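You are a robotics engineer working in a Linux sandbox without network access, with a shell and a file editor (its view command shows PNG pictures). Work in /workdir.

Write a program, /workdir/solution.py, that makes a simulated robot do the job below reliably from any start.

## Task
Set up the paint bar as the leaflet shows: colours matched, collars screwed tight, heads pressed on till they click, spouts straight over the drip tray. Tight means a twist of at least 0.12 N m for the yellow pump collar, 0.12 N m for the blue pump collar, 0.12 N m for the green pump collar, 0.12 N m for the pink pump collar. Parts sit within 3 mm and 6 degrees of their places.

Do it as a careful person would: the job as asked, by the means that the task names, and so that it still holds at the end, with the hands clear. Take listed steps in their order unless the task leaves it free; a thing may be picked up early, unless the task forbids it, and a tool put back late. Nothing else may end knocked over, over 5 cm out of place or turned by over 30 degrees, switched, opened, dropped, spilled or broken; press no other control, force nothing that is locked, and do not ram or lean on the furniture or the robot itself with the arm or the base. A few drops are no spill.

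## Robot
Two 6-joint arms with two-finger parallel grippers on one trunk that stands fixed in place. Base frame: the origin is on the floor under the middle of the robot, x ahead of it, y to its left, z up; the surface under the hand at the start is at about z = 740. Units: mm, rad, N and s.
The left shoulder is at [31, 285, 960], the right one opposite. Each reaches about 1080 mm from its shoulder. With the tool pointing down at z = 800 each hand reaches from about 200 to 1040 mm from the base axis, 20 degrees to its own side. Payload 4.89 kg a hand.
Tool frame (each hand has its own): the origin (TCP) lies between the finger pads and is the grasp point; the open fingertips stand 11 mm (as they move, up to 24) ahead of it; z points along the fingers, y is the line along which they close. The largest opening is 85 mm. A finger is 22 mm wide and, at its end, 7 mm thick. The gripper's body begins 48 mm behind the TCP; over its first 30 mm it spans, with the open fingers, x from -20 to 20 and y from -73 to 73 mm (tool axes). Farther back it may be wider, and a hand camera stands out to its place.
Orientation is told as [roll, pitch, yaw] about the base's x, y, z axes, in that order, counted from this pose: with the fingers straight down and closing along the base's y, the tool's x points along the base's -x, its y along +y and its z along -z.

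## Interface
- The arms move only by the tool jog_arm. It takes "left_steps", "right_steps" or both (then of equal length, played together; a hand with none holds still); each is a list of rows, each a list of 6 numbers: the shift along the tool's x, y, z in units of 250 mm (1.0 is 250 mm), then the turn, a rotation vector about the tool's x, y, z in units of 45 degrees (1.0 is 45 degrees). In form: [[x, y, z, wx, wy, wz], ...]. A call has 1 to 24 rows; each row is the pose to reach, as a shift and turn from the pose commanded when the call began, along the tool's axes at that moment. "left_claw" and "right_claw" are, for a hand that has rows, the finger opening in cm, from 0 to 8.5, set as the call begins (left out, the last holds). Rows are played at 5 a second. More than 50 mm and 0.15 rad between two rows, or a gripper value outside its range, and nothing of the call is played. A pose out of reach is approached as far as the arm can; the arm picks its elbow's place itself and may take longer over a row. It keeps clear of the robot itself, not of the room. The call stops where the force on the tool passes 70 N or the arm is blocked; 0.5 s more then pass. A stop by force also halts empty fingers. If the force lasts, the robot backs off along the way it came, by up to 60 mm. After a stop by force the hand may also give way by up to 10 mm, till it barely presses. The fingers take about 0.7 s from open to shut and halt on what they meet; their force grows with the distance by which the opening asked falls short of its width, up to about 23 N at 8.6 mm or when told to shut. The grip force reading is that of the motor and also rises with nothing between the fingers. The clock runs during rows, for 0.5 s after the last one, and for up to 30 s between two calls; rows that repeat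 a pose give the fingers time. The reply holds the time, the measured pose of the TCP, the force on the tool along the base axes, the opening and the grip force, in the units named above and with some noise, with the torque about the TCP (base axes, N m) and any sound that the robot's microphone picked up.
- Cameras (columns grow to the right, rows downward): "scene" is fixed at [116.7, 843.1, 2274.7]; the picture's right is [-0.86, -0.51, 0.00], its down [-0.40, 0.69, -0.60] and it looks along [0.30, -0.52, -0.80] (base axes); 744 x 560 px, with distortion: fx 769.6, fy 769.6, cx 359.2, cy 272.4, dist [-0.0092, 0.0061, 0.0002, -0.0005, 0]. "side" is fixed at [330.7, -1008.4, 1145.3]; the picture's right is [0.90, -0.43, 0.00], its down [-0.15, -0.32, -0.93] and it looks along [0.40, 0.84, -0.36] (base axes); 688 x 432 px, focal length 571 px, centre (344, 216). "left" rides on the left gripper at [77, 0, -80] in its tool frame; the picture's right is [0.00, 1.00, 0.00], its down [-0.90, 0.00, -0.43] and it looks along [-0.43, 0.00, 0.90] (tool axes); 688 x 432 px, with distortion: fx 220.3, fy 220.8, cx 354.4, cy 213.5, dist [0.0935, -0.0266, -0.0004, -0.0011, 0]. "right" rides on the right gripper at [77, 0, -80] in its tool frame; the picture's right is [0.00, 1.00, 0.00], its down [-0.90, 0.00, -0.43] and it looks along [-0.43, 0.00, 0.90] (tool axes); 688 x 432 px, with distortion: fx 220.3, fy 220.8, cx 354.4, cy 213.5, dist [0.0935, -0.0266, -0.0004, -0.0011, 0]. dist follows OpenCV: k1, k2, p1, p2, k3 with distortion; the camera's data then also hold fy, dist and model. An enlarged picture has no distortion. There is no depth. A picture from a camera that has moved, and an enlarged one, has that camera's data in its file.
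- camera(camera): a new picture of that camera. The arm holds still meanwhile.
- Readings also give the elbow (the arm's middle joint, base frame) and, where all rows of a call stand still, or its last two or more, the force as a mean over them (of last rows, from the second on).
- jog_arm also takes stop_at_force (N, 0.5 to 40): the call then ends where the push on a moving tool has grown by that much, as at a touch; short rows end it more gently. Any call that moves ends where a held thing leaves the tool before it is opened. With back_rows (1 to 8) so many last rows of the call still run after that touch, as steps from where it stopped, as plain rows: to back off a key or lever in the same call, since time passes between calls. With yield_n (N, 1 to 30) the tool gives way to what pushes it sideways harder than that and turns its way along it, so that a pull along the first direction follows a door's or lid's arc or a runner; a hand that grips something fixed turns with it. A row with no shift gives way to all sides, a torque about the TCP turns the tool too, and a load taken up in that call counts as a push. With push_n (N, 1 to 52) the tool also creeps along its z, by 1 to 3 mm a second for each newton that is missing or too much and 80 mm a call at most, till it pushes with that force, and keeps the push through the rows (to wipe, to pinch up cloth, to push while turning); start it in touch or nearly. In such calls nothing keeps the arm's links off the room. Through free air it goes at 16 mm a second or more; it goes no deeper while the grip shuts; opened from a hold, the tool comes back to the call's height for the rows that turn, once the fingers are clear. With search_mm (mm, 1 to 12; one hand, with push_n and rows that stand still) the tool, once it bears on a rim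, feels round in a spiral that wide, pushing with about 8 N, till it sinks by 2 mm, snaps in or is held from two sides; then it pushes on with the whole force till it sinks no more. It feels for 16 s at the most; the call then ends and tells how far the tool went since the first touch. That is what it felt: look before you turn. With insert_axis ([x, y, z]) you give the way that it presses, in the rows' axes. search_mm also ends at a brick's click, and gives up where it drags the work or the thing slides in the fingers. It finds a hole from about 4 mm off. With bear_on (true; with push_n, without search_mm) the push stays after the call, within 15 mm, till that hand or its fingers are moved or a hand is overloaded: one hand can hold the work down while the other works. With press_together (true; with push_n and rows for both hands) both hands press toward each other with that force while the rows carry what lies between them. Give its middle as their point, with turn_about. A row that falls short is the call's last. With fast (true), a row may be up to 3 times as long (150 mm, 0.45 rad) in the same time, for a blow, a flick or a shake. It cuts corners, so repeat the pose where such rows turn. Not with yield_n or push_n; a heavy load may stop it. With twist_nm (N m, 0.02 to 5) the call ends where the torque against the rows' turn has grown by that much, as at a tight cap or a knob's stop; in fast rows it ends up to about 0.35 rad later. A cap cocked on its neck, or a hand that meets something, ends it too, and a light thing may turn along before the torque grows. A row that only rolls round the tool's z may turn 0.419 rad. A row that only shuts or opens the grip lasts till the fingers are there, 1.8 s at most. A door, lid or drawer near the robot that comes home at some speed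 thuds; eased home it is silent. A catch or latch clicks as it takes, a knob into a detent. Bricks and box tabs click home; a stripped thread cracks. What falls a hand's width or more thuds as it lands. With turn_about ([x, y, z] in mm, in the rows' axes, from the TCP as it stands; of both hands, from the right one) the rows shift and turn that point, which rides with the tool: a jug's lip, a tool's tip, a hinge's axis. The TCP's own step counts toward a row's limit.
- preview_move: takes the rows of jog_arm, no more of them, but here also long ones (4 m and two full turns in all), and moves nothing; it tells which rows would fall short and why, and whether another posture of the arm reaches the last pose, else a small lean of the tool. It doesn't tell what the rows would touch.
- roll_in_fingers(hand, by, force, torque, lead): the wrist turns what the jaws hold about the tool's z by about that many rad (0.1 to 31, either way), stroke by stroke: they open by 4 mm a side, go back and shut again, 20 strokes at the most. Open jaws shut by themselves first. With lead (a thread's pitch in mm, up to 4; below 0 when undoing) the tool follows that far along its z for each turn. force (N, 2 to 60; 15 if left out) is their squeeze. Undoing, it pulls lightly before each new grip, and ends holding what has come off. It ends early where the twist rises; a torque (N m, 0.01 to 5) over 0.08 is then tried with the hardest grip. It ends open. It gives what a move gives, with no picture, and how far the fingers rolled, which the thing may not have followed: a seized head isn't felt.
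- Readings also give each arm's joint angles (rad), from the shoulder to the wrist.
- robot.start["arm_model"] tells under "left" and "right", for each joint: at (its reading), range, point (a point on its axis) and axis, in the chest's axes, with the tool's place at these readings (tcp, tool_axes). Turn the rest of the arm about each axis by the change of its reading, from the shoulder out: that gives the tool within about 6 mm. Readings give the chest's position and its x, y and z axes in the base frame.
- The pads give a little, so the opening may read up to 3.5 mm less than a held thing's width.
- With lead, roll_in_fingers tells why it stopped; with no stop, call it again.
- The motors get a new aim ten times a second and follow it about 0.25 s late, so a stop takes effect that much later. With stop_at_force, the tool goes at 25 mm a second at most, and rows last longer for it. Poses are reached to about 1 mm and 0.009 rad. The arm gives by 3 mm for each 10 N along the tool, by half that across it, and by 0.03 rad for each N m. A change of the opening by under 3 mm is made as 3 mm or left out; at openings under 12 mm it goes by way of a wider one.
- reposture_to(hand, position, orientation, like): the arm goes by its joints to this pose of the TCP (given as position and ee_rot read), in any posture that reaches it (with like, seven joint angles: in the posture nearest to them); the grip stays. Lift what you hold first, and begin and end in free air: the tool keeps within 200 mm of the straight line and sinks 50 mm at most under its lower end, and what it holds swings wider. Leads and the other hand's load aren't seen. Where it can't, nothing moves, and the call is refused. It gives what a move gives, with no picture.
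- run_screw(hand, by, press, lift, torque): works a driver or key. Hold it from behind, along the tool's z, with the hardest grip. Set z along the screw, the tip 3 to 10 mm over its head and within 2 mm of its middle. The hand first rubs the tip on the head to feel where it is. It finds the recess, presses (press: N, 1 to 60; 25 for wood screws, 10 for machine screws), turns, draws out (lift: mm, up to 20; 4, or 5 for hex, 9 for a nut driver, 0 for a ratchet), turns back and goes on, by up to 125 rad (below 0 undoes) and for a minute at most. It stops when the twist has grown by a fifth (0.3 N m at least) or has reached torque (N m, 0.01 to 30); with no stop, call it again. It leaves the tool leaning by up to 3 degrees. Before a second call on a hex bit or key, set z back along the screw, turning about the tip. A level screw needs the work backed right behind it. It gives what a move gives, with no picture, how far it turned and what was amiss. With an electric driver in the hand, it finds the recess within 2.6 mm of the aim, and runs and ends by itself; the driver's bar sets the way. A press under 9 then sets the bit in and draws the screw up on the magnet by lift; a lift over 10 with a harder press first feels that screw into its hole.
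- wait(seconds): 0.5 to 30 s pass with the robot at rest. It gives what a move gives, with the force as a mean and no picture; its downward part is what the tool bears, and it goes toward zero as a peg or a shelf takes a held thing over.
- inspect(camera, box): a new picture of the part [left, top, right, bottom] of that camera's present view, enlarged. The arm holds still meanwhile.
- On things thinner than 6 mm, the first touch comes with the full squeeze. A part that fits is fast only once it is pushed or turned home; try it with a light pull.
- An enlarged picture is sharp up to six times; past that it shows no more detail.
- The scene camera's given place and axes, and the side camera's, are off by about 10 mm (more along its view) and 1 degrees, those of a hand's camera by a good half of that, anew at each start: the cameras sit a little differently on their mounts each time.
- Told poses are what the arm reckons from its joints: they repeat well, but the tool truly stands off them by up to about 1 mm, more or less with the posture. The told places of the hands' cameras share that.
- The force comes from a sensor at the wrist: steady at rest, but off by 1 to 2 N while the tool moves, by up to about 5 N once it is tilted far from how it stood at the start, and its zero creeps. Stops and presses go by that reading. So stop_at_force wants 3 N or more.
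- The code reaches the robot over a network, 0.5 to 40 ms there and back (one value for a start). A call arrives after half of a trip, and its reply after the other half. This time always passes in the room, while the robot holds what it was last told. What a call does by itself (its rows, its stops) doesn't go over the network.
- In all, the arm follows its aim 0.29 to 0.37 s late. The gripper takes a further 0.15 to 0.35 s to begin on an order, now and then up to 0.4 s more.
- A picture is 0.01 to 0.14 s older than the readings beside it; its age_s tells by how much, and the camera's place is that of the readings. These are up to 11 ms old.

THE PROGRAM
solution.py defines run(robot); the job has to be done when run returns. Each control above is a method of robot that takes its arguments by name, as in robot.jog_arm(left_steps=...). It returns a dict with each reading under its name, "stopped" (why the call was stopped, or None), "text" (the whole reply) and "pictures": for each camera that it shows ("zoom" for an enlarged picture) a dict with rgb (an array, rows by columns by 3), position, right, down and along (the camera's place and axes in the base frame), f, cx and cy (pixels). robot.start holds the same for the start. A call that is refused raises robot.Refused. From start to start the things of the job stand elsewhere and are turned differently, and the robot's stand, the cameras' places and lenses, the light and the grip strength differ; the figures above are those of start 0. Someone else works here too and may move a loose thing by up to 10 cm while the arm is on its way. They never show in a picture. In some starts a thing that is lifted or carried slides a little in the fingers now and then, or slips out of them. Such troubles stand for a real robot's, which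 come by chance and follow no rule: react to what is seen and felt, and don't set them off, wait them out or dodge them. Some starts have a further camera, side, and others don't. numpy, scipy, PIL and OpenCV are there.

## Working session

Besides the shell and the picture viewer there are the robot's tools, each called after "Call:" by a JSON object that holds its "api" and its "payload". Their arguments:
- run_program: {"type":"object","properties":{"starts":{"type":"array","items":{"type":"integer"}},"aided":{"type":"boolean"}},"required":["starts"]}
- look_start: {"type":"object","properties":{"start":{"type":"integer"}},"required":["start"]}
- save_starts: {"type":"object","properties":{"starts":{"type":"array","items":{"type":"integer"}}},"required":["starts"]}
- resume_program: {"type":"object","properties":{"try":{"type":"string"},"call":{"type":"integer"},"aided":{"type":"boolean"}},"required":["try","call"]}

Start 0 reads:
time: 0.0
left_position: [597.9, 165.2, 1049.2]
left_ee_rot: [0.0, 0.0, 0.0]
left_ft_force: [0.0, 0.0, 0.0]
left_ft_torque: [0.0, 0.0, 0.0]
left_finger_gap: 85.1
left_grasp_force: 0.0
left_joint angles: [0.215, 0.229, 0.0, 1.555, 1.784, 1.571, 0.215]
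left_elbow: [152.8, 393.1, 1374.1]
right_position: [564.4, -445.7, 1031.1]
right_ee_rot: [0.0, 0.002, 0.002]
right_ft_force: [0.0, 0.0, 0.0]
right_ft_torque: [0.0, 0.0, 0.0]
right_finger_gap: 85.1
right_grasp_force: 0.0
right_joint angles: [-0.319, 0.026, 0.0, 1.833, 1.859, 1.571, -0.321]
right_elbow: [72.9, -417.1, 1385.1]
chest position: [-0.2, -0.2, 960.0]
chest axes: [[1.0, 0.0, 0.0], [0.0, 1.0, 0.0], [0.0, 0.0, 1.0]]
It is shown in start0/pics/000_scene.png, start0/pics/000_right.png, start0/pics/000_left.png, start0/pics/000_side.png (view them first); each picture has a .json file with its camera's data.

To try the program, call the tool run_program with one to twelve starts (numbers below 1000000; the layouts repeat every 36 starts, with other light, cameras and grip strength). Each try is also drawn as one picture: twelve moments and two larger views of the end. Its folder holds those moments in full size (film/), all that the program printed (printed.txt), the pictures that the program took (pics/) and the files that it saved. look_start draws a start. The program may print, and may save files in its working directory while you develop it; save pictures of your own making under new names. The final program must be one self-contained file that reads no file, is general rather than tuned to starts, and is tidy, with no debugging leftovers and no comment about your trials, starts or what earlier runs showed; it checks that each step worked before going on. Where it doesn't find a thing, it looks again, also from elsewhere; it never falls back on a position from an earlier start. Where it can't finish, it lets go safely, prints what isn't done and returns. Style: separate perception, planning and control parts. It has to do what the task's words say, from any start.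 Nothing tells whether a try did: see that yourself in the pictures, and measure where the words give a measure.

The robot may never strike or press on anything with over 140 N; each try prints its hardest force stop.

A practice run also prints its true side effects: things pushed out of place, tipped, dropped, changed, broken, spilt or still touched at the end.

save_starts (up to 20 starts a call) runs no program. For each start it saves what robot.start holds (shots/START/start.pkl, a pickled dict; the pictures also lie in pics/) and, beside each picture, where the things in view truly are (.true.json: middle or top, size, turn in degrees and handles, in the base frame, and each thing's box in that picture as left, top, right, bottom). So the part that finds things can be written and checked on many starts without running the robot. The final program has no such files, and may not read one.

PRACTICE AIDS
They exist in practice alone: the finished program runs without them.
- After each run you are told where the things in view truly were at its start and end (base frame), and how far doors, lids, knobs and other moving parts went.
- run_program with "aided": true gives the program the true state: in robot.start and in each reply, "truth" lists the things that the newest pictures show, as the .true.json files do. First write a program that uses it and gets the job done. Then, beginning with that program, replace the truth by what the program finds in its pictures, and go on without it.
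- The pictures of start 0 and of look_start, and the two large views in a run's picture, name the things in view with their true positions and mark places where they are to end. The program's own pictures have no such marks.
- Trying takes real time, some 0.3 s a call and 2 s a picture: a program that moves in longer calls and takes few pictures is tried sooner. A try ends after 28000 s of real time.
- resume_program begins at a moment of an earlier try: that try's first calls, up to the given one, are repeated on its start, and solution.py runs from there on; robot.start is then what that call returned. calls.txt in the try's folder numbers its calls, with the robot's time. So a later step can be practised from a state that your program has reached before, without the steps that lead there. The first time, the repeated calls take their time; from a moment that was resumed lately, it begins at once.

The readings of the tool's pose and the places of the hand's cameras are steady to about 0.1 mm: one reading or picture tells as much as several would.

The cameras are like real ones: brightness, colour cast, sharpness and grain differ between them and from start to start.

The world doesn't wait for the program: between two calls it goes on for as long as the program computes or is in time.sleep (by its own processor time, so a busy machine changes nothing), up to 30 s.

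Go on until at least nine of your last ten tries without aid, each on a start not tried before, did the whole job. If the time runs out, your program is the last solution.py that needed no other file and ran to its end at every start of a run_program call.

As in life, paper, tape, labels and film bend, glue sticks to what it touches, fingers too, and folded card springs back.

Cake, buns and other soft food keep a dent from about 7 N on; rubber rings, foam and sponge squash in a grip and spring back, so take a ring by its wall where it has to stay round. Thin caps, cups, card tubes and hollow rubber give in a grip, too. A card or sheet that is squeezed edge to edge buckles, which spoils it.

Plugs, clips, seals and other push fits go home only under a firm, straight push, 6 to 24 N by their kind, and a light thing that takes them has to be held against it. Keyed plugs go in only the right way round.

```bash
cd /workdir; ls -laR . | head -50; cat start0/pics/*.json; nproc; free -g; python3 -V; python3 -c "import cv2, scipy, numpy; print(cv2.__version__, scipy.__version__, numpy.__version__)"
```

```text
.:
total 16
drwxr-xr-x  4 agent agent 4096 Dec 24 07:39 .
drwxr-xr-x 22 root  root  4096 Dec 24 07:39 ..
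drwxr-xr-x  2 agent agent 4096 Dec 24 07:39 pics
drwxr-xr-x  3 agent agent 4096 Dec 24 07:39 start0

./pics:
total 8
drwxr-xr-x 2 agent agent 4096 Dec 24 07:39 .
drwxr-xr-x 4 agent agent 4096 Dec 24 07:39 ..

./start0:
total 12
drwxr-xr-x 3 agent agent 4096 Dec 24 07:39 .
drwxr-xr-x 4 agent agent 4096 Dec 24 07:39 ..
drwxr-xr-x 2 agent agent 4096 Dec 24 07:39 pics

./start0/pics:
total 1900
drwxr-xr-x 2 agent agent   4096 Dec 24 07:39 .
drwxr-xr-x 3 agent agent   4096 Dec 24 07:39 ..
-rw-r--r-- 1 agent agent    275 Jan  1  1970 000_left.json
-rw-r--r-- 1 agent agent 462449 Jan  1  1970 000_left.png
-rw-r--r-- 1 agent agent    275 Jan  1  1970 000_right.json
-rw-r--r-- 1 agent agent 429781 Jan  1  1970 000_right.png
-rw-r--r-- 1 agent agent    276 Jan  1  1970 000_scene.json
-rw-r--r-- 1 agent agent 587024 Jan  1  1970 000_scene.png
-rw-r--r-- 1 agent agent    196 Jan  1  1970 000_side.json
-rw-r--r-- 1 agent agent 434791 Jan  1  1970 000_side.png
{"position": [520.7, 165.1, 1129.5], "right": [0.0008, 1.0, -0.0007], "down": [0.9026, -0.0005, 0.4303], "along": [0.4303, -0.0009, -0.9026], "f": 220.3, "cx": 354.4, "cy": 213.5, "fy": 220.8, "dist": [0.0935, -0.0266, -0.0004, -0.0011, 0], "model": "radial", "age_s": 0.055}{"position": [487.6, -445.9, 1110.0], "right": [-0.0015, 1.0, -0.0005], "down": [0.9033, 0.0016, 0.4291], "along": [0.4291, 0.0002, -0.9033], "f": 220.3, "cx": 354.4, "cy": 213.5, "fy": 220.8, "dist": [0.0935, -0.0266, -0.0004, -0.0011, 0], "model": "radial", "age_s": 0.024}{"position": [116.7, 843.1, 2274.7], "right": [-0.8631, -0.5051, 0.0], "down": [-0.4048, 0.6917, -0.5981], "along": [0.3021, -0.5162, -0.8014], "f": 769.6, "cx": 359.2, "cy": 272.4, "fy": 769.6, "dist": [-0.0092, 0.0061, 0.0002, -0.0005, 0], "model": "radial", "age_s": 0.036}{"position": [330.7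, -1008.4, 1145.3], "right": [0.9046, -0.4263, 0.0], "down": [-0.1527, -0.324, -0.9337], "along": [0.398, 0.8446, -0.3582], "f": 570.7, "cx": 344.0, "cy": 216.0, "age_s": 0.055}2
               total        used        free      shared  buff/cache   available
Mem:               3           0           3           0           0           3
Swap:              0           0           0
Python 3.13.15
4.12.0 1.16.1 2.3.5
```

View /workdir/start0/pics/000_scene.png

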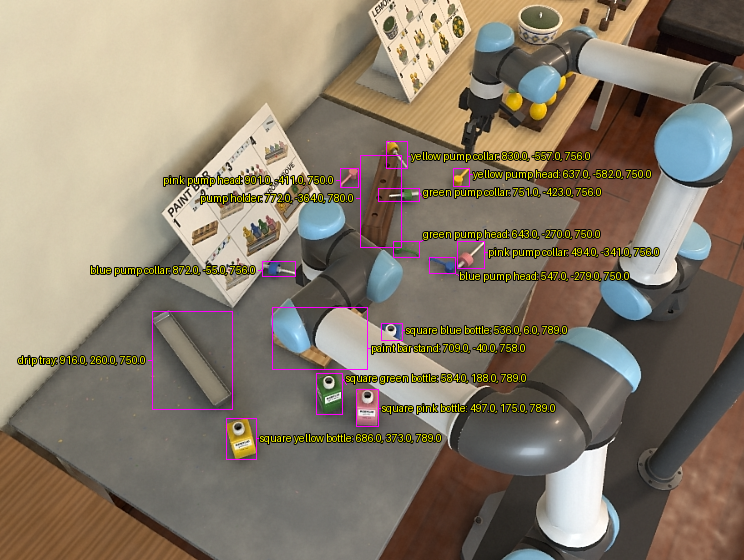

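View /workdir/start0/pics/000_right.png

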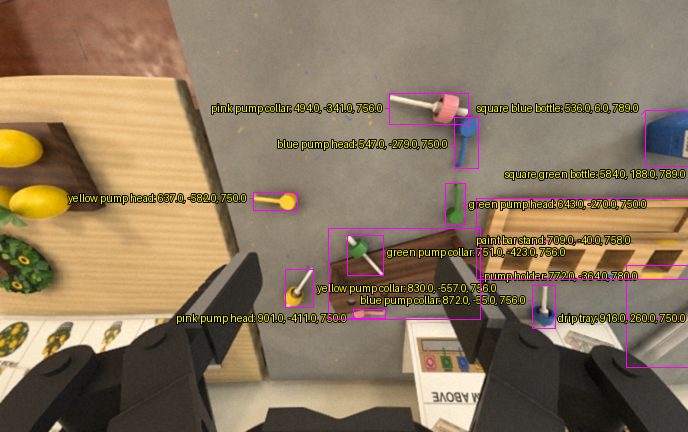

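View /workdir/start0/pics/000_left.png

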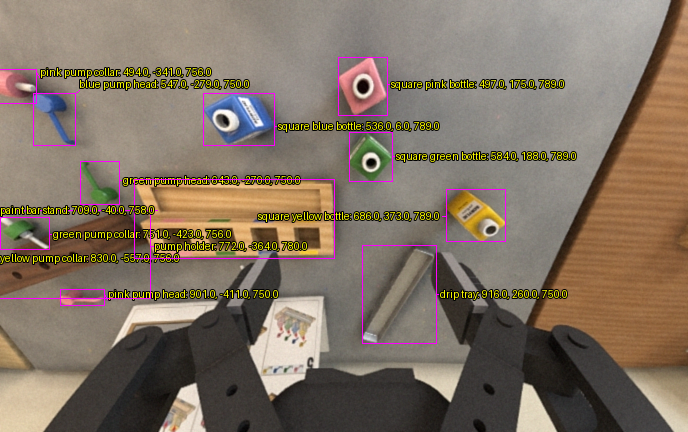

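View /workdir/start0/pics/000_side.png

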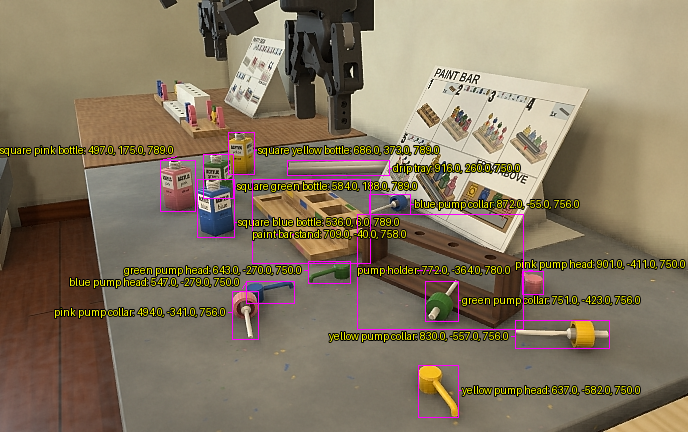

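Call:
{"api": "save_starts", "payload": {"starts": [0,1,2,3,4,5,6,7,8,9,10,11,12,13,14,15,16,17,18,19]}}

```text
shots/0: start.pkl, pics/000_scene.true.json, pics/000_right.true.json, pics/000_left.true.json, pics/000_side.true.json
shots/1: start.pkl, pics/000_scene.true.json, pics/000_right.true.json, pics/000_left.true.json, pics/000_side.true.json
shots/2: start.pkl, pics/000_scene.true.json, pics/000_right.true.json, pics/000_left.true.json, pics/000_side.true.json
shots/3: start.pkl, pics/000_scene.true.json, pics/000_right.true.json, pics/000_left.true.json, pics/000_side.true.json
shots/4: start.pkl, pics/000_scene.true.json, pics/000_right.true.json, pics/000_left.true.json, pics/000_side.true.json
shots/5: start.pkl, pics/000_scene.true.json, pics/000_right.true.json, pics/000_left.true.json, pics/000_side.true.json
shots/6: start.pkl, pics/000_scene.true.json, pics/000_right.true.json, pics/000_left.true.json, pics/000_side.true.json
shots/7: start.pkl, pics/000_scene.true.json, pics/000_right.true.json, pics/000_left.true.json, pics/000_side.true.json
shots/8: start.pkl, pics/000_scene.true.json, pics/000_right.true.json, pics/000_left.true.json, pics/000_side.true.json
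shots/9: start.pkl, pics/000_scene.true.json, pics/000_right.true.json, pics/000_left.true.json, pics/000_side.true.json
shots/10: start.pkl, pics/000_scene.true.json, pics/000_right.true.json, pics/000_left.true.json, pics/000_side.true.json
shots/11: start.pkl, pics/000_scene.true.json, pics/000_right.true.json, pics/000_left.true.json, pics/000_side.true.json
shots/12: start.pkl, pics/000_scene.true.json, pics/000_right.true.json, pics/000_left.true.json, pics/000_side.true.json
shots/13: start.pkl, pics/000_scene.true.json, pics/000_right.true.json, pics/000_left.true.json, pics/000_side.true.json
shots/14: start.pkl, pics/000_scene.true.json, pics/000_right.true.json, pics/000_left.true.json, pics/000_side.true.json
shots/15: start.pkl, pics/000_scene.true.json, pics/000_right.true.json, pics/000_left.true.json, pics/000_side.true.json
shots/16: start.pkl, pics/000_scene.true.json, pics/000_right.true.json, pics/000_left.true.json, pics/000_side.true.json
shots/17: start.pkl, pics/000_scene.true.json, pics/000_right.true.json, pics/000_left.true.json, pics/000_side.true.json
shots/18: start.pkl, pics/000_scene.true.json, pics/000_right.true.json, pics/000_left.true.json, pics/000_side.true.json
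shots/19: start.pkl, pics/000_scene.true.json, pics/000_right.true.json, pics/000_left.true.json, pics/000_side.true.json
```

```bash
cd /workdir; ls -R shots | head -40; ls pics | head; cat shots/0/pics/*scene*.true.json 2>/dev/null || find . -name "*.true.json" | head
```

```text
shots:
0
1
10
11
12
13
14
15
16
17
18
19
2
3
4
5
6
7
8
9

shots/0:
pics
start.pkl

shots/0/pics:
000_left.json
000_left.png
000_left.true.json
000_right.json
000_right.png
000_right.true.json
000_scene.json
000_scene.png
000_scene.true.json
000_side.json
000_side.png
000_side.true.json

{"time_s": 0.0, "things": [{"name": "drip tray", "centre": [916.0, 260.0, 750.0], "size": [284.0, 46.0, 20.0], "yaw": 158.0, "tilt": 0, "foot_top_z": [740.0, 760.0], "box": [152, 311, 232, 409]}, {"name": "square yellow bottle", "centre": [686.0, 373.0, 789.0], "size": [46.0, 46.0, 99.0], "yaw": 140.0, "tilt": 0, "foot_top_z": [740.0, 839.0], "box": [226, 418, 256, 459]}, {"name": "square blue bottle", "centre": [536.0, 6.0, 789.0], "size": [46.0, 46.0, 99.0], "yaw": 24.0, "tilt": 0, "foot_top_z": [740.0, 839.0], "box": [381, 323, 402, 340]}, {"name": "square green bottle", "centre": [584.0, 188.0, 789.0], "size": [46.0, 46.0, 99.0], "yaw": 142.0, "tilt": 0, "foot_top_z": [740.0, 839.0], "box": [316, 373, 342, 414]}, {"name": "square pink bottle", "centre": [497.0, 175.0, 789.0], "size": [46.0, 46.0, 99.0], "yaw": -153.0, "tilt": 0, "foot_top_z": [740.0, 839.0], "box": [356, 389, 378, 426]}, {"name": "yellow pump collar", "centre": [830.0, -557.0, 756.0], "size": [33.0, 33.0, 110.0], "yaw": 59.0, "tilt": 88, "foot_top_z": [734.0, 777.0], "box": [386, 141, 407, 168]}, {"name": "yellow pump head", "centre": [637.0, -582.0, 750.0], "size": [24.0, 71.0, 20.0], "yaw": -6.0, "tilt": 0, "foot_top_z": [740.0, 761.0],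 "box": [453, 168, 469, 186]}, {"name": "blue pump collar", "centre": [872.0, -55.0, 756.0], "size": [33.0, 33.0, 110.0], "yaw": 105.0, "tilt": 88, "foot_top_z": [734.0, 777.0], "box": [262, 261, 295, 276]}, {"name": "blue pump head", "centre": [547.0, -279.0, 750.0], "size": [24.0, 71.0, 20.0], "yaw": 91.0, "tilt": 0, "foot_top_z": [740.0, 761.0], "box": [429, 257, 455, 273]}, {"name": "green pump collar", "centre": [751.0, -423.0, 756.0], "size": [33.0, 33.0, 110.0], "yaw": -52.0, "tilt": 90, "foot_top_z": [740.0, 773.0], "box": [378, 188, 419, 201]}, {"name": "green pump head", "centre": [643.0, -270.0, 750.0], "size": [24.0, 71.0, 20.0], "yaw": -83.0, "tilt": 0, "foot_top_z": [740.0, 761.0], "box": [393, 241, 419, 257]}, {"name": "pink pump collar", "centre": [494.0, -341.0, 756.0], "size": [33.0, 33.0, 110.0], "yaw": 169.0, "tilt": 88, "foot_top_z": [734.0, 777.0], "box": [457, 241, 484, 268]}, {"name": "pink pump head", "centre": [901.0, -411.0, 750.0], "size": [24.0, 71.0, 20.0], "yaw": 174.0, "tilt": 0, "foot_top_z": [740.0, 761.0], "box": [340, 168, 358, 187]}, {"name": "pump holder", "centre": [772.0, -364.0, 780.0], "size": [250.0, 72.0, 80.0], "yaw": -71.0, "tilt": 0, "foot_top_z": [740.0, 820.0], "box": [360, 155, 401, 247]}, {"name": "paint bar stand", "centre": [709.0, -40.0, 758.0], "size": [330.0, 140.0, 36.0], "yaw": -90.0, "tilt": 0, "foot_top_z": [740.0, 776.0], "box": [272, 307, 367, 369]}]}
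```

```bash
cd /workdir; ls; python3 - <<'E'
import pickle, json
import numpy as np
s=pickle.load(open('shots/0/start.pkl','rb'))
for k,v in s.items():
    if k=='pictures':
        for c,p in v.items():
            print(c,{a:(b.shape if a=='rgb' else b) for a,b in p.items()})
    else: print(k,repr(v))
E
```

```text
pics
shots
start0
stopped None
text 'time: 0.0\nleft_position: [597.9, 165.2, 1049.2]\nleft_ee_rot: [0.0, 0.0, 0.0]\nleft_ft_force: [0.0, 0.0, 0.0]\nleft_ft_torque: [0.0, 0.0, 0.0]\nleft_finger_gap: 85.1\nleft_grasp_force: 0.0\nleft_joint angles: [0.215, 0.229, 0.0, 1.555, 1.784, 1.571, 0.215]\nleft_elbow: [152.8, 393.1, 1374.1]\nright_position: [564.4, -445.7, 1031.1]\nright_ee_rot: [0.0, 0.002, 0.002]\nright_ft_force: [0.0, 0.0, 0.0]\nright_ft_torque: [0.0, 0.0, 0.0]\nright_finger_gap: 85.1\nright_grasp_force: 0.0\nright_joint angles: [-0.319, 0.026, 0.0, 1.833, 1.859, 1.571, -0.321]\nright_elbow: [72.9, -417.1, 1385.1]\nchest position: [-0.2, -0.2, 960.0]\nchest axes: [[1.0, 0.0, 0.0], [0.0, 1.0, 0.0], [0.0, 0.0, 1.0]]'
time 0.0
left_position [597.9, 165.2, 1049.2]
left_ee_rot [0.0, 0.0, 0.0]
left_ft_force [0.0, 0.0, 0.0]
left_ft_torque [0.0, 0.0, 0.0]
left_finger_gap 85.1
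left_grasp_force 0.0
left_joint angles [0.215, 0.229, 0.0, 1.555, 1.784, 1.571, 0.215]
left_elbow [152.8, 393.1, 1374.1]
right_position [564.4, -445.7, 1031.1]
right_ee_rot [0.0, 0.002, 0.002]
right_ft_force [0.0, 0.0, 0.0]
right_ft_torque [0.0, 0.0, 0.0]
right_finger_gap 85.1
right_grasp_force 0.0
right_joint angles [-0.319, 0.026, 0.0, 1.833, 1.859, 1.571, -0.321]
right_elbow [72.9, -417.1, 1385.1]
chest position [-0.2, -0.2, 960.0]
chest axes [[1.0, 0.0, 0.0], [0.0, 1.0, 0.0], [0.0, 0.0, 1.0]]
scene {'position': array([ 116.7,  843.1, 2274.7]), 'right': array([-0.8631, -0.5051,  0.    ]), 'down': array([-0.4048,  0.6917, -0.5981]), 'along': array([ 0.3021, -0.5162, -0.8014]), 'f': 769.6, 'cx': 359.2, 'cy': 272.4, 'fy': 769.6, 'dist': array([-0.0092,  0.0061,  0.0002, -0.0005,  0.    ]), 'model': 'radial', 'age_s': 0.036, 'rgb': (560, 744, 3)}
right {'position': array([ 487.6, -445.9, 1110. ]), 'right': array([-1.5e-03,  1.0e+00, -5.0e-04]), 'down': array([0.9033, 0.0016, 0.4291]), 'along': array([ 4.291e-01,  2.000e-04, -9.033e-01]), 'f': 220.3, 'cx': 354.4, 'cy': 213.5, 'fy': 220.8, 'dist': array([ 0.0935, -0.0266, -0.0004, -0.0011,  0.    ]), 'model': 'radial', 'age_s': 0.024, 'rgb': (432, 688, 3)}
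left {'position': array([ 520.7,  165.1, 1129.5]), 'right': array([ 8.e-04,  1.e+00, -7.e-04]), 'down': array([ 9.026e-01, -5.000e-04,  4.303e-01]), 'along': array([ 4.303e-01, -9.000e-04, -9.026e-01]), 'f': 220.3, 'cx': 354.4, 'cy': 213.5, 'fy': 220.8, 'dist': array([ 0.0935, -0.0266, -0.0004, -0.0011,  0.    ]), 'model': 'radial', 'age_s': 0.055, 'rgb': (432, 688, 3)}
side {'position': array([  330.7, -1008.4,  1145.3]), 'right': array([ 0.9046, -0.4263,  0.    ]), 'down': array([-0.1527, -0.324 , -0.9337]), 'along': array([ 0.398 ,  0.8446, -0.3582]), 'f': 570.7, 'cx': 344.0, 'cy': 216.0, 'age_s': 0.055, 'rgb': (432, 688, 3)}
arm_model {'left': {'at': [0.21502, 0.22864, 0.0, 1.55509, 1.78442, 1.57062, 0.21468], 'range': [[-2.96706, 2.96706], [-1.65806, 1.95477], [0.0, 0.0], [0.03491, 2.86234], [-1.15192, 4.76475], [-2.96706, 2.96706], [-3.05433, 3.05433]], 'point': [[60.0, 420.0, 0.0], [30.6, 285.2, 0.0], [30.6, 285.2, 0.0], [152.6, 392.6, 413.9], [527.0, 310.9, 331.1], [499.9, 186.8, 331.1], [597.6, 165.4, 231.1]], 'axis': [[0.0, 0.0, -1.0], [0.2133, 0.977, 0.0], [0.0, 0.0, 0.0], [0.2133, 0.977, 0.0], [-0.2133, -0.977, 0.0], [0.977, -0.2133, 0.0006], [-0.0006, 0.0002, 1.0]], 'slides': [False, False, False, False, False, False, False], 'tcp': [597.7, 165.4, 89.1], 'tool_axes': [[-1.0, 0.0003, -0.0006], [0.0003, 1.0, -0.0002], [0.0006, -0.0002, -1.0]]}, 'right': {'at': [-0.3194, 0.02688, 0.0, 1.83329, 1.85947, 1.57149, -0.32114], 'range': [[-2.96706, 2.96706], [-1.65806, 1.95477], [0.0, 0.0], [0.03491, 2.86234], [-1.15192, 4.76475], [-2.96706, 2.96706], [-3.05433, 3.05433]], 'point': [[60.0, -420.0, 0.0], [103.3, -289.0, 0.0], [103.3, -289.0, 0.0], [73.1, -417.0, 424.8], [429.8, -534.9, 313.0], [469.6, -414.4, 313.0], [564.5, -445.8, 212.9]], 'axis': [[0.0, 0.0, 1.0],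 [0.314, 0.9494, 0.0], [0.0, 0.0, 0.0], [0.314, 0.9494, 0.0], [-0.314, -0.9494, 0.0], [-0.9494, 0.314, 0.0008], [-0.0009, -0.0004, -1.0]], 'slides': [False, False, False, False, False, False, False], 'tcp': [564.4, -445.9, 70.8], 'tool_axes': [[-1.0, -0.0017, 0.0009], [-0.0017, 1.0, -0.0004], [-0.0009, -0.0004, -1.0]]}}
```

```bash
cd /workdir; python3 - <<'E'
import pickle, json,glob
import numpy as np
for i in range(20):
    s=pickle.load(open(f'shots/{i}/start.pkl','rb'))
    th={}
    for f in glob.glob(f'shots/{i}/pics/*.true.json'):
        for t in json.load(open(f))['things']: th[t['name']]=t
    print('---',i,list(s['pictures']),s['left_position'],s['right_position'],s['chest position'])
    if i<8:
      for n in sorted(th):
        t=th[n]; print('  ',n,t['centre'],t['size'],t['yaw'],t['tilt'],t['foot_top_z'],{k:v for k,v in t.items() if k not in('name','centre','size','yaw','tilt','foot_top_z','box')})
E
```

```text
--- 0 ['scene', 'right', 'left', 'side'] [597.9, 165.2, 1049.2] [564.4, -445.7, 1031.1] [-0.2, -0.2, 960.0]
   blue pump collar [872.0, -55.0, 756.0] [33.0, 33.0, 110.0] 105.0 88 [734.0, 777.0] {}
   blue pump head [547.0, -279.0, 750.0] [24.0, 71.0, 20.0] 91.0 0 [740.0, 761.0] {}
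   drip tray [916.0, 260.0, 750.0] [284.0, 46.0, 20.0] 158.0 0 [740.0, 760.0] {}
   green pump collar [751.0, -423.0, 756.0] [33.0, 33.0, 110.0] -52.0 90 [740.0, 773.0] {}
   green pump head [643.0, -270.0, 750.0] [24.0, 71.0, 20.0] -83.0 0 [740.0, 761.0] {}
   paint bar stand [709.0, -40.0, 758.0] [330.0, 140.0, 36.0] -90.0 0 [740.0, 776.0] {}
   pink pump collar [494.0, -341.0, 756.0] [33.0, 33.0, 110.0] 169.0 88 [734.0, 777.0] {}
   pink pump head [901.0, -411.0, 750.0] [24.0, 71.0, 20.0] 174.0 0 [740.0, 761.0] {}
   pump holder [772.0, -364.0, 780.0] [250.0, 72.0, 80.0] -71.0 0 [740.0, 820.0] {}
   square blue bottle [536.0, 6.0, 789.0] [46.0, 46.0, 99.0] 24.0 0 [740.0, 839.0] {}
   square green bottle [584.0, 188.0, 789.0] [46.0, 46.0, 99.0] 142.0 0 [740.0, 839.0] {}
   square pink bottle [497.0, 175.0, 789.0] [46.0, 46.0, 99.0] -153.0 0 [740.0, 839.0] {}
   square yellow bottle [686.0, 373.0, 789.0] [46.0, 46.0, 99.0] 140.0 0 [740.0, 839.0] {}
   yellow pump collar [830.0, -557.0, 756.0] [33.0, 33.0, 110.0] 59.0 88 [734.0, 777.0] {}
   yellow pump head [637.0, -582.0, 750.0] [24.0, 71.0, 20.0] -6.0 0 [740.0, 761.0] {}
--- 1 ['scene', 'right', 'left', 'side'] [614.6, 218.1, 1081.2] [611.4, -257.2, 1019.5] [-0.1, 0.0, 960.0]
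   blue pump collar [784.0, -484.0, 756.0] [33.0, 33.0, 110.0] 167.0 88 [734.0, 777.0] {}
   blue pump head [645.0, -432.0, 750.0] [24.0, 71.0, 20.0] -163.0 0 [740.0, 761.0] {}
   drip tray [734.0, 251.0, 750.0] [284.0, 46.0, 20.0] 14.0 0 [740.0, 760.0] {}
   green pump collar [627.0, -238.0, 756.0] [33.0, 33.0, 110.0] -120.0 88 [734.0, 777.0] {}
   green pump head [901.0, -89.0, 750.0] [24.0, 71.0, 20.0] 51.0 0 [740.0, 761.0] {}
   paint bar stand [759.0, 10.0, 758.0] [330.0, 140.0, 36.0] -90.0 0 [740.0, 776.0] {}
   pink pump collar [937.0, -257.0, 756.0] [33.0, 33.0, 110.0] 83.0 90 [740.0, 773.0] {}
   pink pump head [661.0, -332.0, 750.0] [24.0, 71.0, 20.0] -141.0 0 [740.0, 761.0] {}
   pump holder [856.0, -345.0, 780.0] [250.0, 72.0, 80.0] -89.0 0 [740.0, 820.0] {}
   square blue bottle [677.0, 423.0, 789.0] [46.0, 46.0, 99.0] -33.0 0 [740.0, 839.0] {}
   square green bottle [708.0, 516.0, 789.0] [46.0, 46.0, 99.0] 23.0 0 [740.0, 839.0] {}
   square pink bottle [965.0, 363.0, 789.0] [46.0, 46.0, 99.0] 78.0 0 [740.0, 839.0] {}
   square yellow bottle [588.0, 417.0, 789.0] [46.0, 46.0, 99.0] -117.0 0 [740.0, 839.0] {}
   yellow pump collar [938.0, -492.0, 756.0] [33.0, 33.0, 110.0] -118.0 88 [734.0, 777.0] {}
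   yellow pump head [664.0, -524.0, 750.0] [24.0, 71.0, 20.0] -105.0 0 [740.0, 761.0] {}
--- 2 ['scene', 'right', 'left', 'side'] [553.7, 88.1, 1093.9] [633.2, -345.7, 1006.1] [-0.1, -0.1, 960.0]
   blue pump collar [552.0, -95.0, 757.0] [33.0, 33.0, 110.0] -115.0 92 [739.0, 776.0] {}
   blue pump head [477.0, -457.0, 750.0] [24.0, 71.0, 20.0] -53.0 0 [740.0, 761.0] {}
   drip tray [633.0, 172.0, 750.0] [284.0, 46.0, 20.0] 2.0 0 [740.0, 760.0] {}
   green pump collar [652.0, -343.0, 756.0] [33.0, 33.0, 110.0] -39.0 88 [734.0, 777.0] {}
   green pump head [424.0, -84.0, 750.0] [24.0, 71.0, 20.0] -31.0 0 [740.0, 761.0] {}
   paint bar stand [659.0, -40.0, 758.0] [330.0, 140.0, 36.0] -90.0 0 [740.0, 776.0] {}
   pink pump collar [809.0, -536.0, 756.0] [33.0, 33.0, 110.0] -1.0 88 [734.0, 777.0] {}
   pink pump head [658.0, -442.0, 750.0] [24.0, 71.0, 20.0] 117.0 0 [740.0, 761.0] {}
   pump holder [749.0, -375.0, 780.0] [250.0, 72.0, 80.0] -90.0 0 [740.0, 820.0] {}
   square blue bottle [472.0, 57.0, 789.0] [46.0, 46.0, 99.0] -116.0 0 [740.0, 839.0] {}
   square green bottle [614.0, 394.0, 789.0] [46.0, 46.0, 99.0] -168.0 0 [740.0, 839.0] {}
   square pink bottle [560.0, 283.0, 789.0] [46.0, 46.0, 99.0] 44.0 0 [740.0, 839.0] {}
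   square yellow bottle [752.0, 343.0, 789.0] [46.0, 46.0, 99.0] 76.0 0 [740.0, 839.0] {}
   yellow pump collar [819.0, -245.0, 756.0] [33.0, 33.0, 110.0] 7.0 88 [734.0, 777.0] {}
   yellow pump head [412.0, -251.0, 750.0] [24.0, 71.0, 20.0] 146.0 0 [740.0, 761.0] {}
--- 3 ['scene', 'right', 'left', 'side'] [598.0, 115.7, 1059.2] [570.1, -262.5, 1034.5] [-0.1, 0.2, 959.9]
   blue pump collar [609.0, -508.0, 756.0] [33.0, 33.0, 110.0] -179.0 88 [734.0, 777.0] {}
   blue pump head [705.0, -319.0, 750.0] [24.0, 71.0, 20.0] -94.0 0 [740.0, 761.0] {}
   drip tray [814.0, 176.0, 750.0] [284.0, 46.0, 20.0] 4.0 0 [740.0, 760.0] {}
   green pump collar [602.0, -316.0, 756.0] [33.0, 33.0, 110.0] 113.0 88 [734.0, 777.0] {}
   green pump head [611.0, -407.0, 750.0] [24.0, 71.0, 20.0] -119.0 0 [740.0, 761.0] {}
   paint bar stand [709.0, -40.0, 758.0] [330.0, 140.0, 36.0] -90.0 0 [740.0, 776.0] {}
   pink pump collar [845.0, -58.0, 756.0] [33.0, 33.0, 110.0] -26.0 90 [740.0, 773.0] {}
   pink pump head [529.0, -118.0, 750.0] [24.0, 71.0, 20.0] 64.0 0 [740.0, 761.0] {}
   pump holder [799.0, -375.0, 780.0] [250.0, 72.0, 80.0] -90.0 0 [740.0, 820.0] {}
   square blue bottle [653.0, 353.0, 789.0] [46.0, 46.0, 99.0] -71.0 0 [740.0, 839.0] {}
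   square green bottle [773.0, 290.0, 789.0] [46.0, 46.0, 99.0] -94.0 0 [740.0, 839.0] {}
   square pink bottle [904.0, 275.0, 789.0] [46.0, 46.0, 99.0] -149.0 0 [740.0, 839.0] {}
   square yellow bottle [849.0, 410.0, 789.0] [46.0, 46.0, 99.0] 154.0 0 [740.0, 839.0] {}
   yellow pump collar [770.0, -240.0, 756.0] [33.0, 33.0, 110.0] -64.0 90 [739.0, 774.0] {}
   yellow pump head [660.0, -556.0, 750.0] [24.0, 71.0, 20.0] 49.0 0 [740.0, 761.0] {}
--- 4 ['scene', 'right', 'left', 'side'] [604.5, 209.4, 1000.3] [599.9, -259.9, 1062.6] [0.1, -0.0, 960.0]
   blue pump collar [903.0, -236.0, 764.0] [33.0, 33.0, 110.0] 100.0 90 [748.0, 781.0] {}
   blue pump head [746.0, -399.0, 750.0] [24.0, 71.0, 20.0] 134.0 0 [740.0, 761.0] {}
   drip tray [802.0, 278.0, 750.0] [284.0, 46.0, 20.0] -3.0 0 [740.0, 760.0] {}
   green pump collar [884.0, -418.0, 756.0] [33.0, 33.0, 110.0] -12.0 88 [734.0, 777.0] {}
   green pump head [961.0, -20.0, 750.0] [24.0, 71.0, 20.0] -130.0 0 [740.0, 761.0] {}
   paint bar stand [809.0, 60.0, 758.0] [330.0, 140.0, 36.0] -90.0 0 [740.0, 776.0] {}
   pink pump collar [890.0, -340.0, 756.0] [33.0, 33.0, 110.0] -139.0 88 [734.0, 777.0] {}
   pink pump head [972.0, -142.0, 750.0] [24.0, 71.0, 20.0] -85.0 0 [740.0, 761.0] {}
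   square blue bottle [785.0, 368.0, 789.0] [46.0, 46.0, 99.0] 179.0 0 [740.0, 839.0] {}
   square green bottle [611.0, 389.0, 789.0] [46.0, 46.0, 99.0] 58.0 0 [740.0, 839.0] {}
   square pink bottle [919.0, 391.0, 789.0] [46.0, 46.0, 99.0] 102.0 0 [740.0, 839.0] {}
   square yellow bottle [828.0, 451.0, 789.0] [46.0, 46.0, 99.0] -105.0 0 [740.0, 839.0] {}
   yellow pump collar [1015.0, -449.0, 756.0] [33.0, 33.0, 110.0] 150.0 88 [734.0, 777.0] {}
   yellow pump head [725.0, -268.0, 750.0] [24.0, 71.0, 20.0] 130.0 0 [740.0, 761.0] {}
--- 5 ['scene', 'right', 'left', 'side'] [584.1, 124.4, 1036.6] [669.1, -431.1, 990.4] [0.0, -0.1, 960.1]
   blue pump collar [922.0, -174.0, 756.0] [33.0, 33.0, 110.0] 176.0 88 [734.0, 777.0] {}
   blue pump head [561.0, -484.0, 750.0] [24.0, 71.0, 20.0] 73.0 0 [740.0, 761.0] {}
   drip tray [902.0, 17.0, 750.0] [284.0, 46.0, 20.0] 82.0 0 [740.0, 760.0] {}
   green pump collar [900.0, -531.0, 756.0] [33.0, 33.0, 110.0] 58.0 88 [734.0, 777.0] {}
   green pump head [767.0, -366.0, 750.0] [24.0, 71.0, 20.0] 143.0 0 [740.0, 761.0] {}
   paint bar stand [759.0, -90.0, 758.0] [330.0, 140.0, 36.0] -90.0 0 [740.0, 776.0] {}
   pink pump collar [947.0, -421.0, 756.0] [33.0, 33.0, 110.0] -96.0 88 [734.0, 777.0] {}
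   pink pump head [894.0, -590.0, 750.0] [24.0, 71.0, 20.0] -78.0 0 [740.0, 761.0] {}
   pump holder [849.0, -425.0, 780.0] [250.0, 72.0, 80.0] -90.0 0 [740.0, 820.0] {}
   square blue bottle [603.0, 133.0, 789.0] [46.0, 46.0, 99.0] 155.0 0 [740.0, 839.0] {}
   square green bottle [643.0, 408.0, 789.0] [46.0, 46.0, 99.0] -166.0 0 [740.0, 839.0] {}
   square pink bottle [547.0, -40.0, 789.0] [46.0, 46.0, 99.0] -90.0 0 [740.0, 839.0] {}
   square yellow bottle [826.0, 361.0, 789.0] [46.0, 46.0, 99.0] -126.0 0 [740.0, 839.0] {}
   yellow pump collar [657.0, -388.0, 756.0] [33.0, 33.0, 110.0] -117.0 88 [734.0, 777.0] {}
   yellow pump head [552.0, -122.0, 750.0] [24.0, 71.0, 20.0] -46.0 0 [740.0, 761.0] {}
--- 6 ['scene', 'right', 'left', 'side'] [553.3, 89.3, 1056.3] [537.6, -297.4, 1024.2] [-0.1, -0.0, 960.2]
   blue pump collar [913.0, -186.0, 756.0] [33.0, 33.0, 110.0] 93.0 88 [734.0, 777.0] {}
   blue pump head [718.0, -643.0, 750.0] [24.0, 71.0, 20.0] -49.0 0 [740.0, 761.0] {}
   drip tray [937.0, 173.0, 750.0] [284.0, 46.0, 20.0] -4.0 0 [740.0, 760.0] {}
   green pump collar [801.0, -610.0, 756.0] [33.0, 33.0, 110.0] 58.0 88 [734.0, 777.0] {}
   green pump head [627.0, -44.0, 750.0] [24.0, 71.0, 20.0] -120.0 0 [740.0, 761.0] {}
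   paint bar stand [759.0, -90.0, 758.0] [330.0, 140.0, 36.0] -90.0 0 [740.0, 776.0] {}
   pink pump collar [747.0, -316.0, 756.0] [33.0, 33.0, 110.0] -174.0 88 [734.0, 777.0] {}
   pink pump head [550.0, -203.0, 750.0] [24.0, 71.0, 20.0] 159.0 0 [740.0, 761.0] {}
   pump holder [852.0, -472.0, 780.0] [250.0, 72.0, 80.0] -102.0 0 [740.0, 820.0] {}
   square blue bottle [740.0, 304.0, 789.0] [46.0, 46.0, 99.0] -57.0 0 [740.0, 839.0] {}
   square green bottle [559.0, 266.0, 789.0] [46.0, 46.0, 99.0] 109.0 0 [740.0, 839.0] {}
   square pink bottle [900.0, 369.0, 789.0] [46.0, 46.0, 99.0] -76.0 0 [740.0, 839.0] {}
   square yellow bottle [713.0, 205.0, 789.0] [46.0, 46.0, 99.0] -47.0 0 [740.0, 839.0] {}
   yellow pump collar [934.0, -446.0, 756.0] [33.0, 33.0, 110.0] 55.0 88 [734.0, 777.0] {}
   yellow pump head [542.0, -303.0, 750.0] [24.0, 71.0, 20.0] 179.0 0 [740.0, 761.0] {}
--- 7 ['scene', 'right', 'left', 'side'] [619.8, 212.9, 987.8] [645.1, -388.1, 1012.2] [0.0, -0.1, 960.0]
   blue pump collar [629.0, -533.0, 756.0] [33.0, 33.0, 110.0] -24.0 88 [734.0, 777.0] {}
   blue pump head [494.0, -266.0, 750.0] [24.0, 71.0, 20.0] 13.0 0 [740.0, 761.0] {}
   drip tray [656.0, 182.0, 750.0] [284.0, 46.0, 20.0] -4.0 0 [740.0, 760.0] {}
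   green pump collar [758.0, -333.0, 756.0] [33.0, 33.0, 110.0] -27.0 90 [740.0, 773.0] {}
   green pump head [753.0, -16.0, 750.0] [24.0, 71.0, 20.0] -30.0 0 [740.0, 761.0] {}
   leaflet [923.0, -70.0, 873.0] [420.0, 193.0, 265.0] -90.0 0 [740.0, 1005.0] {}
   paint bar stand [609.0, -40.0, 758.0] [330.0, 140.0, 36.0] -90.0 0 [740.0, 776.0] {}
   pink pump collar [819.0, -513.0, 756.0] [33.0, 33.0, 110.0] 175.0 88 [734.0, 777.0] {}
   pink pump head [774.0, -108.0, 750.0] [24.0, 71.0, 20.0] 42.0 0 [740.0, 761.0] {}
   pump holder [686.0, -377.0, 780.0] [250.0, 72.0, 80.0] -86.0 0 [740.0, 820.0] {}
   square blue bottle [454.0, 199.0, 789.0] [46.0, 46.0, 99.0] -57.0 0 [740.0, 839.0] {}
   square green bottle [649.0, 269.0, 789.0] [46.0, 46.0, 99.0] -23.0 0 [740.0, 839.0] {}
   square pink bottle [751.0, 304.0, 789.0] [46.0, 46.0, 99.0] -148.0 0 [740.0, 839.0] {}
   square yellow bottle [810.0, 438.0, 789.0] [46.0, 46.0, 99.0] 2.0 0 [740.0, 839.0] {}
   yellow pump collar [506.0, -440.0, 756.0] [33.0, 33.0, 110.0] 114.0 88 [734.0, 777.0] {}
   yellow pump head [930.0, -372.0, 750.0] [24.0, 71.0, 20.0] 75.0 0 [740.0, 761.0] {}
--- 8 ['scene', 'right', 'left', 'side'] [629.1, 186.3, 1088.6] [694.3, -292.2, 1005.5] [0.0, 0.2, 960.1]
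--- 9 ['scene', 'right', 'left', 'side'] [595.1, 269.6, 1085.9] [581.6, -252.6, 1061.0] [0.0, 0.1, 960.0]
--- 10 ['scene', 'right', 'left', 'side'] [558.4, 47.2, 1038.9] [633.2, -491.4, 1020.9] [0.1, -0.0, 959.9]
--- 11 ['scene', 'right', 'left', 'side'] [680.3, 299.6, 1049.9] [518.2, -214.8, 1053.9] [-0.1, 0.1, 960.1]
--- 12 ['scene', 'right', 'left', 'side'] [581.0, 337.1, 1056.8] [593.5, -226.4, 1044.9] [-0.0, 0.0, 960.1]
--- 13 ['scene', 'right', 'left', 'side'] [545.3, 129.0, 995.1] [558.8, -266.7, 1083.7] [-0.0, 0.1, 959.9]
--- 14 ['scene', 'right', 'left', 'side'] [544.2, 132.2, 1032.8] [679.2, -421.8, 1059.1] [-0.1, -0.0, 960.0]
--- 15 ['scene', 'right', 'left', 'side'] [550.3, 106.2, 1081.5] [505.5, -334.7, 1070.7] [-0.1, -0.0, 959.9]
--- 16 ['scene', 'right', 'left', 'side'] [709.5, 299.2, 991.6] [671.0, -339.1, 996.5] [0.1, -0.1, 960.1]
--- 17 ['scene', 'right', 'left', 'side'] [588.0, 147.9, 1070.1] [566.7, -276.1, 1041.7] [-0.1, -0.0, 960.0]
--- 18 ['scene', 'right', 'left', 'side'] [642.6, 302.1, 1069.2] [603.5, -220.1, 1052.8] [-0.1, 0.1, 960.0]
--- 19 ['scene', 'right', 'left', 'side'] [639.6, 305.3, 1010.0] [496.9, -257.7, 1062.9] [-0.0, -0.0, 960.1]
```

```bash
cd /workdir; cat > solution.py <<'E'
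import numpy as np
def run(robot):
    r=robot.inspect(camera='side',box=[400,55,600,260])
    print(r['text'])
    r=robot.inspect(camera='side',box=[410,60,520,160])
    r=robot.inspect(camera='side',box=[490,70,600,170])
    r=robot.inspect(camera='side',box=[400,130,500,230])
    r=robot.inspect(camera='side',box=[460,150,570,255])
    r=robot.inspect(camera='scene',box=[150,95,350,315])
    print({k:v for k,v in r['pictures']['zoom'].items() if k!='rgb'}, r['pictures']['zoom']['rgb'].shape)
    r=robot.inspect(camera='left',box=[120,160,350,280])
    print({k:v for k,v in r['pictures']['zoom'].items() if k!='rgb'}, r['pictures']['zoom']['rgb'].shape)
    r=robot.inspect(camera='side',box=[240,170,400,280])
    r=robot.inspect(camera='side',box=[400,300,620,425])
    r=robot.inspect(camera='side',box=[150,120,280,245])
    r=robot.inspect(camera='side',box=[270,130,410,200])
    r=robot.jog_arm(left_steps=[[0,0,0,0,0,0]])
    print(r)
E
```

```text
(no output)
```

Call:
{"api": "run_program", "payload": {"starts": [0]}}

```text
start 0: the program ran to its end; ended at 1 s after 12 calls; force stops 0; side effects: none; picture: runs/002_start0/film.png
truly, at the start (base frame, mm): drip tray middle [916.0, 260.0, 750.0], turned 158.0 degrees; square yellow bottle middle [686.0, 373.0, 789.0], turned 140.0 degrees; square blue bottle middle [536.0, 6.0, 789.0], turned 24.0 degrees; square green bottle middle [584.0, 188.0, 789.0], turned 142.0 degrees; square pink bottle middle [497.0, 175.0, 789.0], turned -153.0 degrees; yellow pump collar middle [830.0, -557.0, 756.0], turned 59.0 degrees; yellow pump head middle [637.0, -582.0, 750.0], turned -6.0 degrees; blue pump collar middle [872.0, -55.0, 756.0], turned 105.0 degrees; blue pump head middle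 [547.0, -279.0, 750.0], turned 91.0 degrees; green pump collar middle [751.0, -423.0, 756.0], turned -52.0 degrees; green pump head middle [643.0, -270.0, 750.0], turned -83.0 degrees; pink pump collar middle [494.0, -341.0, 756.0], turned 169.0 degrees; pink pump head middle [901.0, -411.0, 750.0], turned 174.0 degrees; pump holder middle [772.0, -364.0, 780.0], turned -71.0 degrees; paint bar stand middle [709.0, -40.0, 758.0], turned -90.0 degrees
truly, at the end (base frame, mm): drip tray middle [916.0, 260.0, 750.0], turned 158.0 degrees; square yellow bottle middle [686.0, 373.0, 789.0], turned 140.0 degrees; square blue bottle middle [536.0, 6.0, 789.0], turned 24.0 degrees; square green bottle middle [584.0, 188.0, 789.0], turned 142.0 degrees; square pink bottle middle [497.0, 175.0, 789.0], turned -153.0 degrees; yellow pump collar middle [830.0, -557.0, 756.0], turned 59.0 degrees; yellow pump head middle [637.0, -582.0, 750.0], turned -6.0 degrees; blue pump collar middle [872.0, -55.0, 756.0], turned 105.0 degrees; blue pump head middle [547.0, -279.0, 750.0], turned 91.0 degrees; green pump collar middle [751.0, -423.0, 756.0], turned -52.0 degrees; green pump head middle [643.0, -270.0, 750.0], turned -83.0 degrees; pink pump collar middle [494.0, -341.0, 756.0], turned 169.0 degrees; pink pump head middle [901.0, -411.0, 750.0], turned 174.0 degrees; pump holder middle [772.0, -364.0, 780.0], turned -71.0 degrees; paint bar stand middle [709.0, -40.0, 758.0], turned -90.0 degrees
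2.11 times; it has an f, cx and cy of its own
{'position': array([ 116.7,  843.1, 2274.7]), 'right': array([-0.8631, -0.5051,  0.    ]), 'down': array([-0.4048,  0.6917, -0.5981]), 'along': array([ 0.3021, -0.5162, -0.8014]), 'f': 1972.9, 'cx': 651.9, 'cy': 455.0, 'age_s': 0.052} (564, 744, 3)
{'position': array([ 520.8,  165.1, 1129.5]), 'right': array([ 0.001 ,  1.    , -0.0011]), 'down': array([ 9.026e-01, -5.000e-04,  4.303e-01]), 'along': array([ 0.4303, -0.0013, -0.9026]), 'f': 705.8, 'cx': 701.8, 'cy': 196.2, 'age_s': 0.024} (433, 688, 3)
{'stopped': None, 'text': "time: 1.1\nleft_position: [597.9, 165.2, 1049.2]\nleft_ee_rot: [0.0, 0.0, 0.0]\nleft_ft_force: [-0.2, -0.2, 0.1]\nleft_mean force: [-0.01, -0.01, 0.03]\nleft_ft_torque: [0.02, -0.02, 0.0]\nleft_finger_gap: 85.1\nleft_grasp_force: 0.1\nleft_joint angles: [0.215, 0.229, 0.0, 1.555, 1.784, 1.571, 0.215]\nleft_elbow: [152.8, 393.1, 1374.1]\nright_position: [564.5, -445.7, 1031.0]\nright_ee_rot: [0.0, 0.002, 0.002]\nright_ft_force: [0.0, 0.0, 0.2]\nright_mean force: [-0.01, 0.01, 0.01]\nright_ft_torque: [0.01, 0.0, 0.0]\nright_finger_gap: 85.1\nright_grasp_force: 0.1\nright_joint angles: [-0.319, 0.026, 0.0, 1.833, 1.859, 1.571, -0.321]\nright_elbow: [72.9, -417.1, 1385.1]\nleft joints allow a turn about the tool's z of: [3.142, -2.793]\nchest position: [-0.2, -0.2, 960.0]\nchest axes: [[1.0, 0.0, 0.0], [0.0, 1.0, 0.0], [0.0, 0.0, 1.0]]", 'time': 1.1, 'left_position': [597.9, 165.2, 1049.2], 'left_ee_rot': [0.0, 0.0, 0.0], 'left_ft_force': [-0.2, -0.2, 0.1], 'left_mean force': [-0.01, -0.01, 0.03], 'left_ft_torque': [0.02, -0.02, 0.0], 'left_finger_gap': 85.1, 'left_grasp_force': 0.1, 'left_joint angles': [0.215, 0.229, 0.0, 1.555, 1.784, 1.571, 0.215], 'left_elbow': [152.8, 393.1, 1374.1], 'right_position':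 [564.5, -445.7, 1031.0], 'right_ee_rot': [0.0, 0.002, 0.002], 'right_ft_force': [0.0, 0.0, 0.2], 'right_mean force': [-0.01, 0.01, 0.01], 'right_ft_torque': [0.01, 0.0, 0.0], 'right_finger_gap': 85.1, 'right_grasp_force': 0.1, 'right_joint angles': [-0.319, 0.026, 0.0, 1.833, 1.859, 1.571, -0.321], 'right_elbow': [72.9, -417.1, 1385.1], "left joints allow a turn about the tool's z of": [3.142, -2.793], 'chest position': [-0.2, -0.2, 960.0], 'chest axes': [[1.0, 0.0, 0.0], [0.0, 1.0, 0.0], [0.0, 0.0, 1.0]], 'pictures': {}}
```

Call:
{"api": "save_starts", "payload": {"starts": [20,21,22,23,24,25,26,27,28,29,30,31,32,33,34,35]}}

```text
shots/20: start.pkl, pics/000_scene.true.json, pics/000_right.true.json, pics/000_left.true.json, pics/000_side.true.json
shots/21: start.pkl, pics/000_scene.true.json, pics/000_right.true.json, pics/000_left.true.json, pics/000_side.true.json
shots/22: start.pkl, pics/000_scene.true.json, pics/000_right.true.json, pics/000_left.true.json, pics/000_side.true.json
shots/23: start.pkl, pics/000_scene.true.json, pics/000_right.true.json, pics/000_left.true.json, pics/000_side.true.json
shots/24: start.pkl, pics/000_scene.true.json, pics/000_right.true.json, pics/000_left.true.json, pics/000_side.true.json
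shots/25: start.pkl, pics/000_scene.true.json, pics/000_right.true.json, pics/000_left.true.json, pics/000_side.true.json
shots/26: start.pkl, pics/000_scene.true.json, pics/000_right.true.json, pics/000_left.true.json, pics/000_side.true.json
shots/27: start.pkl, pics/000_scene.true.json, pics/000_right.true.json, pics/000_left.true.json, pics/000_side.true.json
shots/28: start.pkl, pics/000_scene.true.json, pics/000_right.true.json, pics/000_left.true.json, pics/000_side.true.json
shots/29: start.pkl, pics/000_scene.true.json, pics/000_right.true.json, pics/000_left.true.json, pics/000_side.true.json
shots/30: start.pkl, pics/000_scene.true.json, pics/000_right.true.json, pics/000_left.true.json, pics/000_side.true.json
shots/31: start.pkl, pics/000_scene.true.json, pics/000_right.true.json, pics/000_left.true.json, pics/000_side.true.json
shots/32: start.pkl, pics/000_scene.true.json, pics/000_right.true.json, pics/000_left.true.json, pics/000_side.true.json
shots/33: start.pkl, pics/000_scene.true.json, pics/000_right.true.json, pics/000_left.true.json, pics/000_side.true.json
shots/34: start.pkl, pics/000_scene.true.json, pics/000_right.true.json, pics/000_left.true.json, pics/000_side.true.json
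shots/35: start.pkl, pics/000_scene.true.json, pics/000_right.true.json, pics/000_left.true.json, pics/000_side.true.json
```

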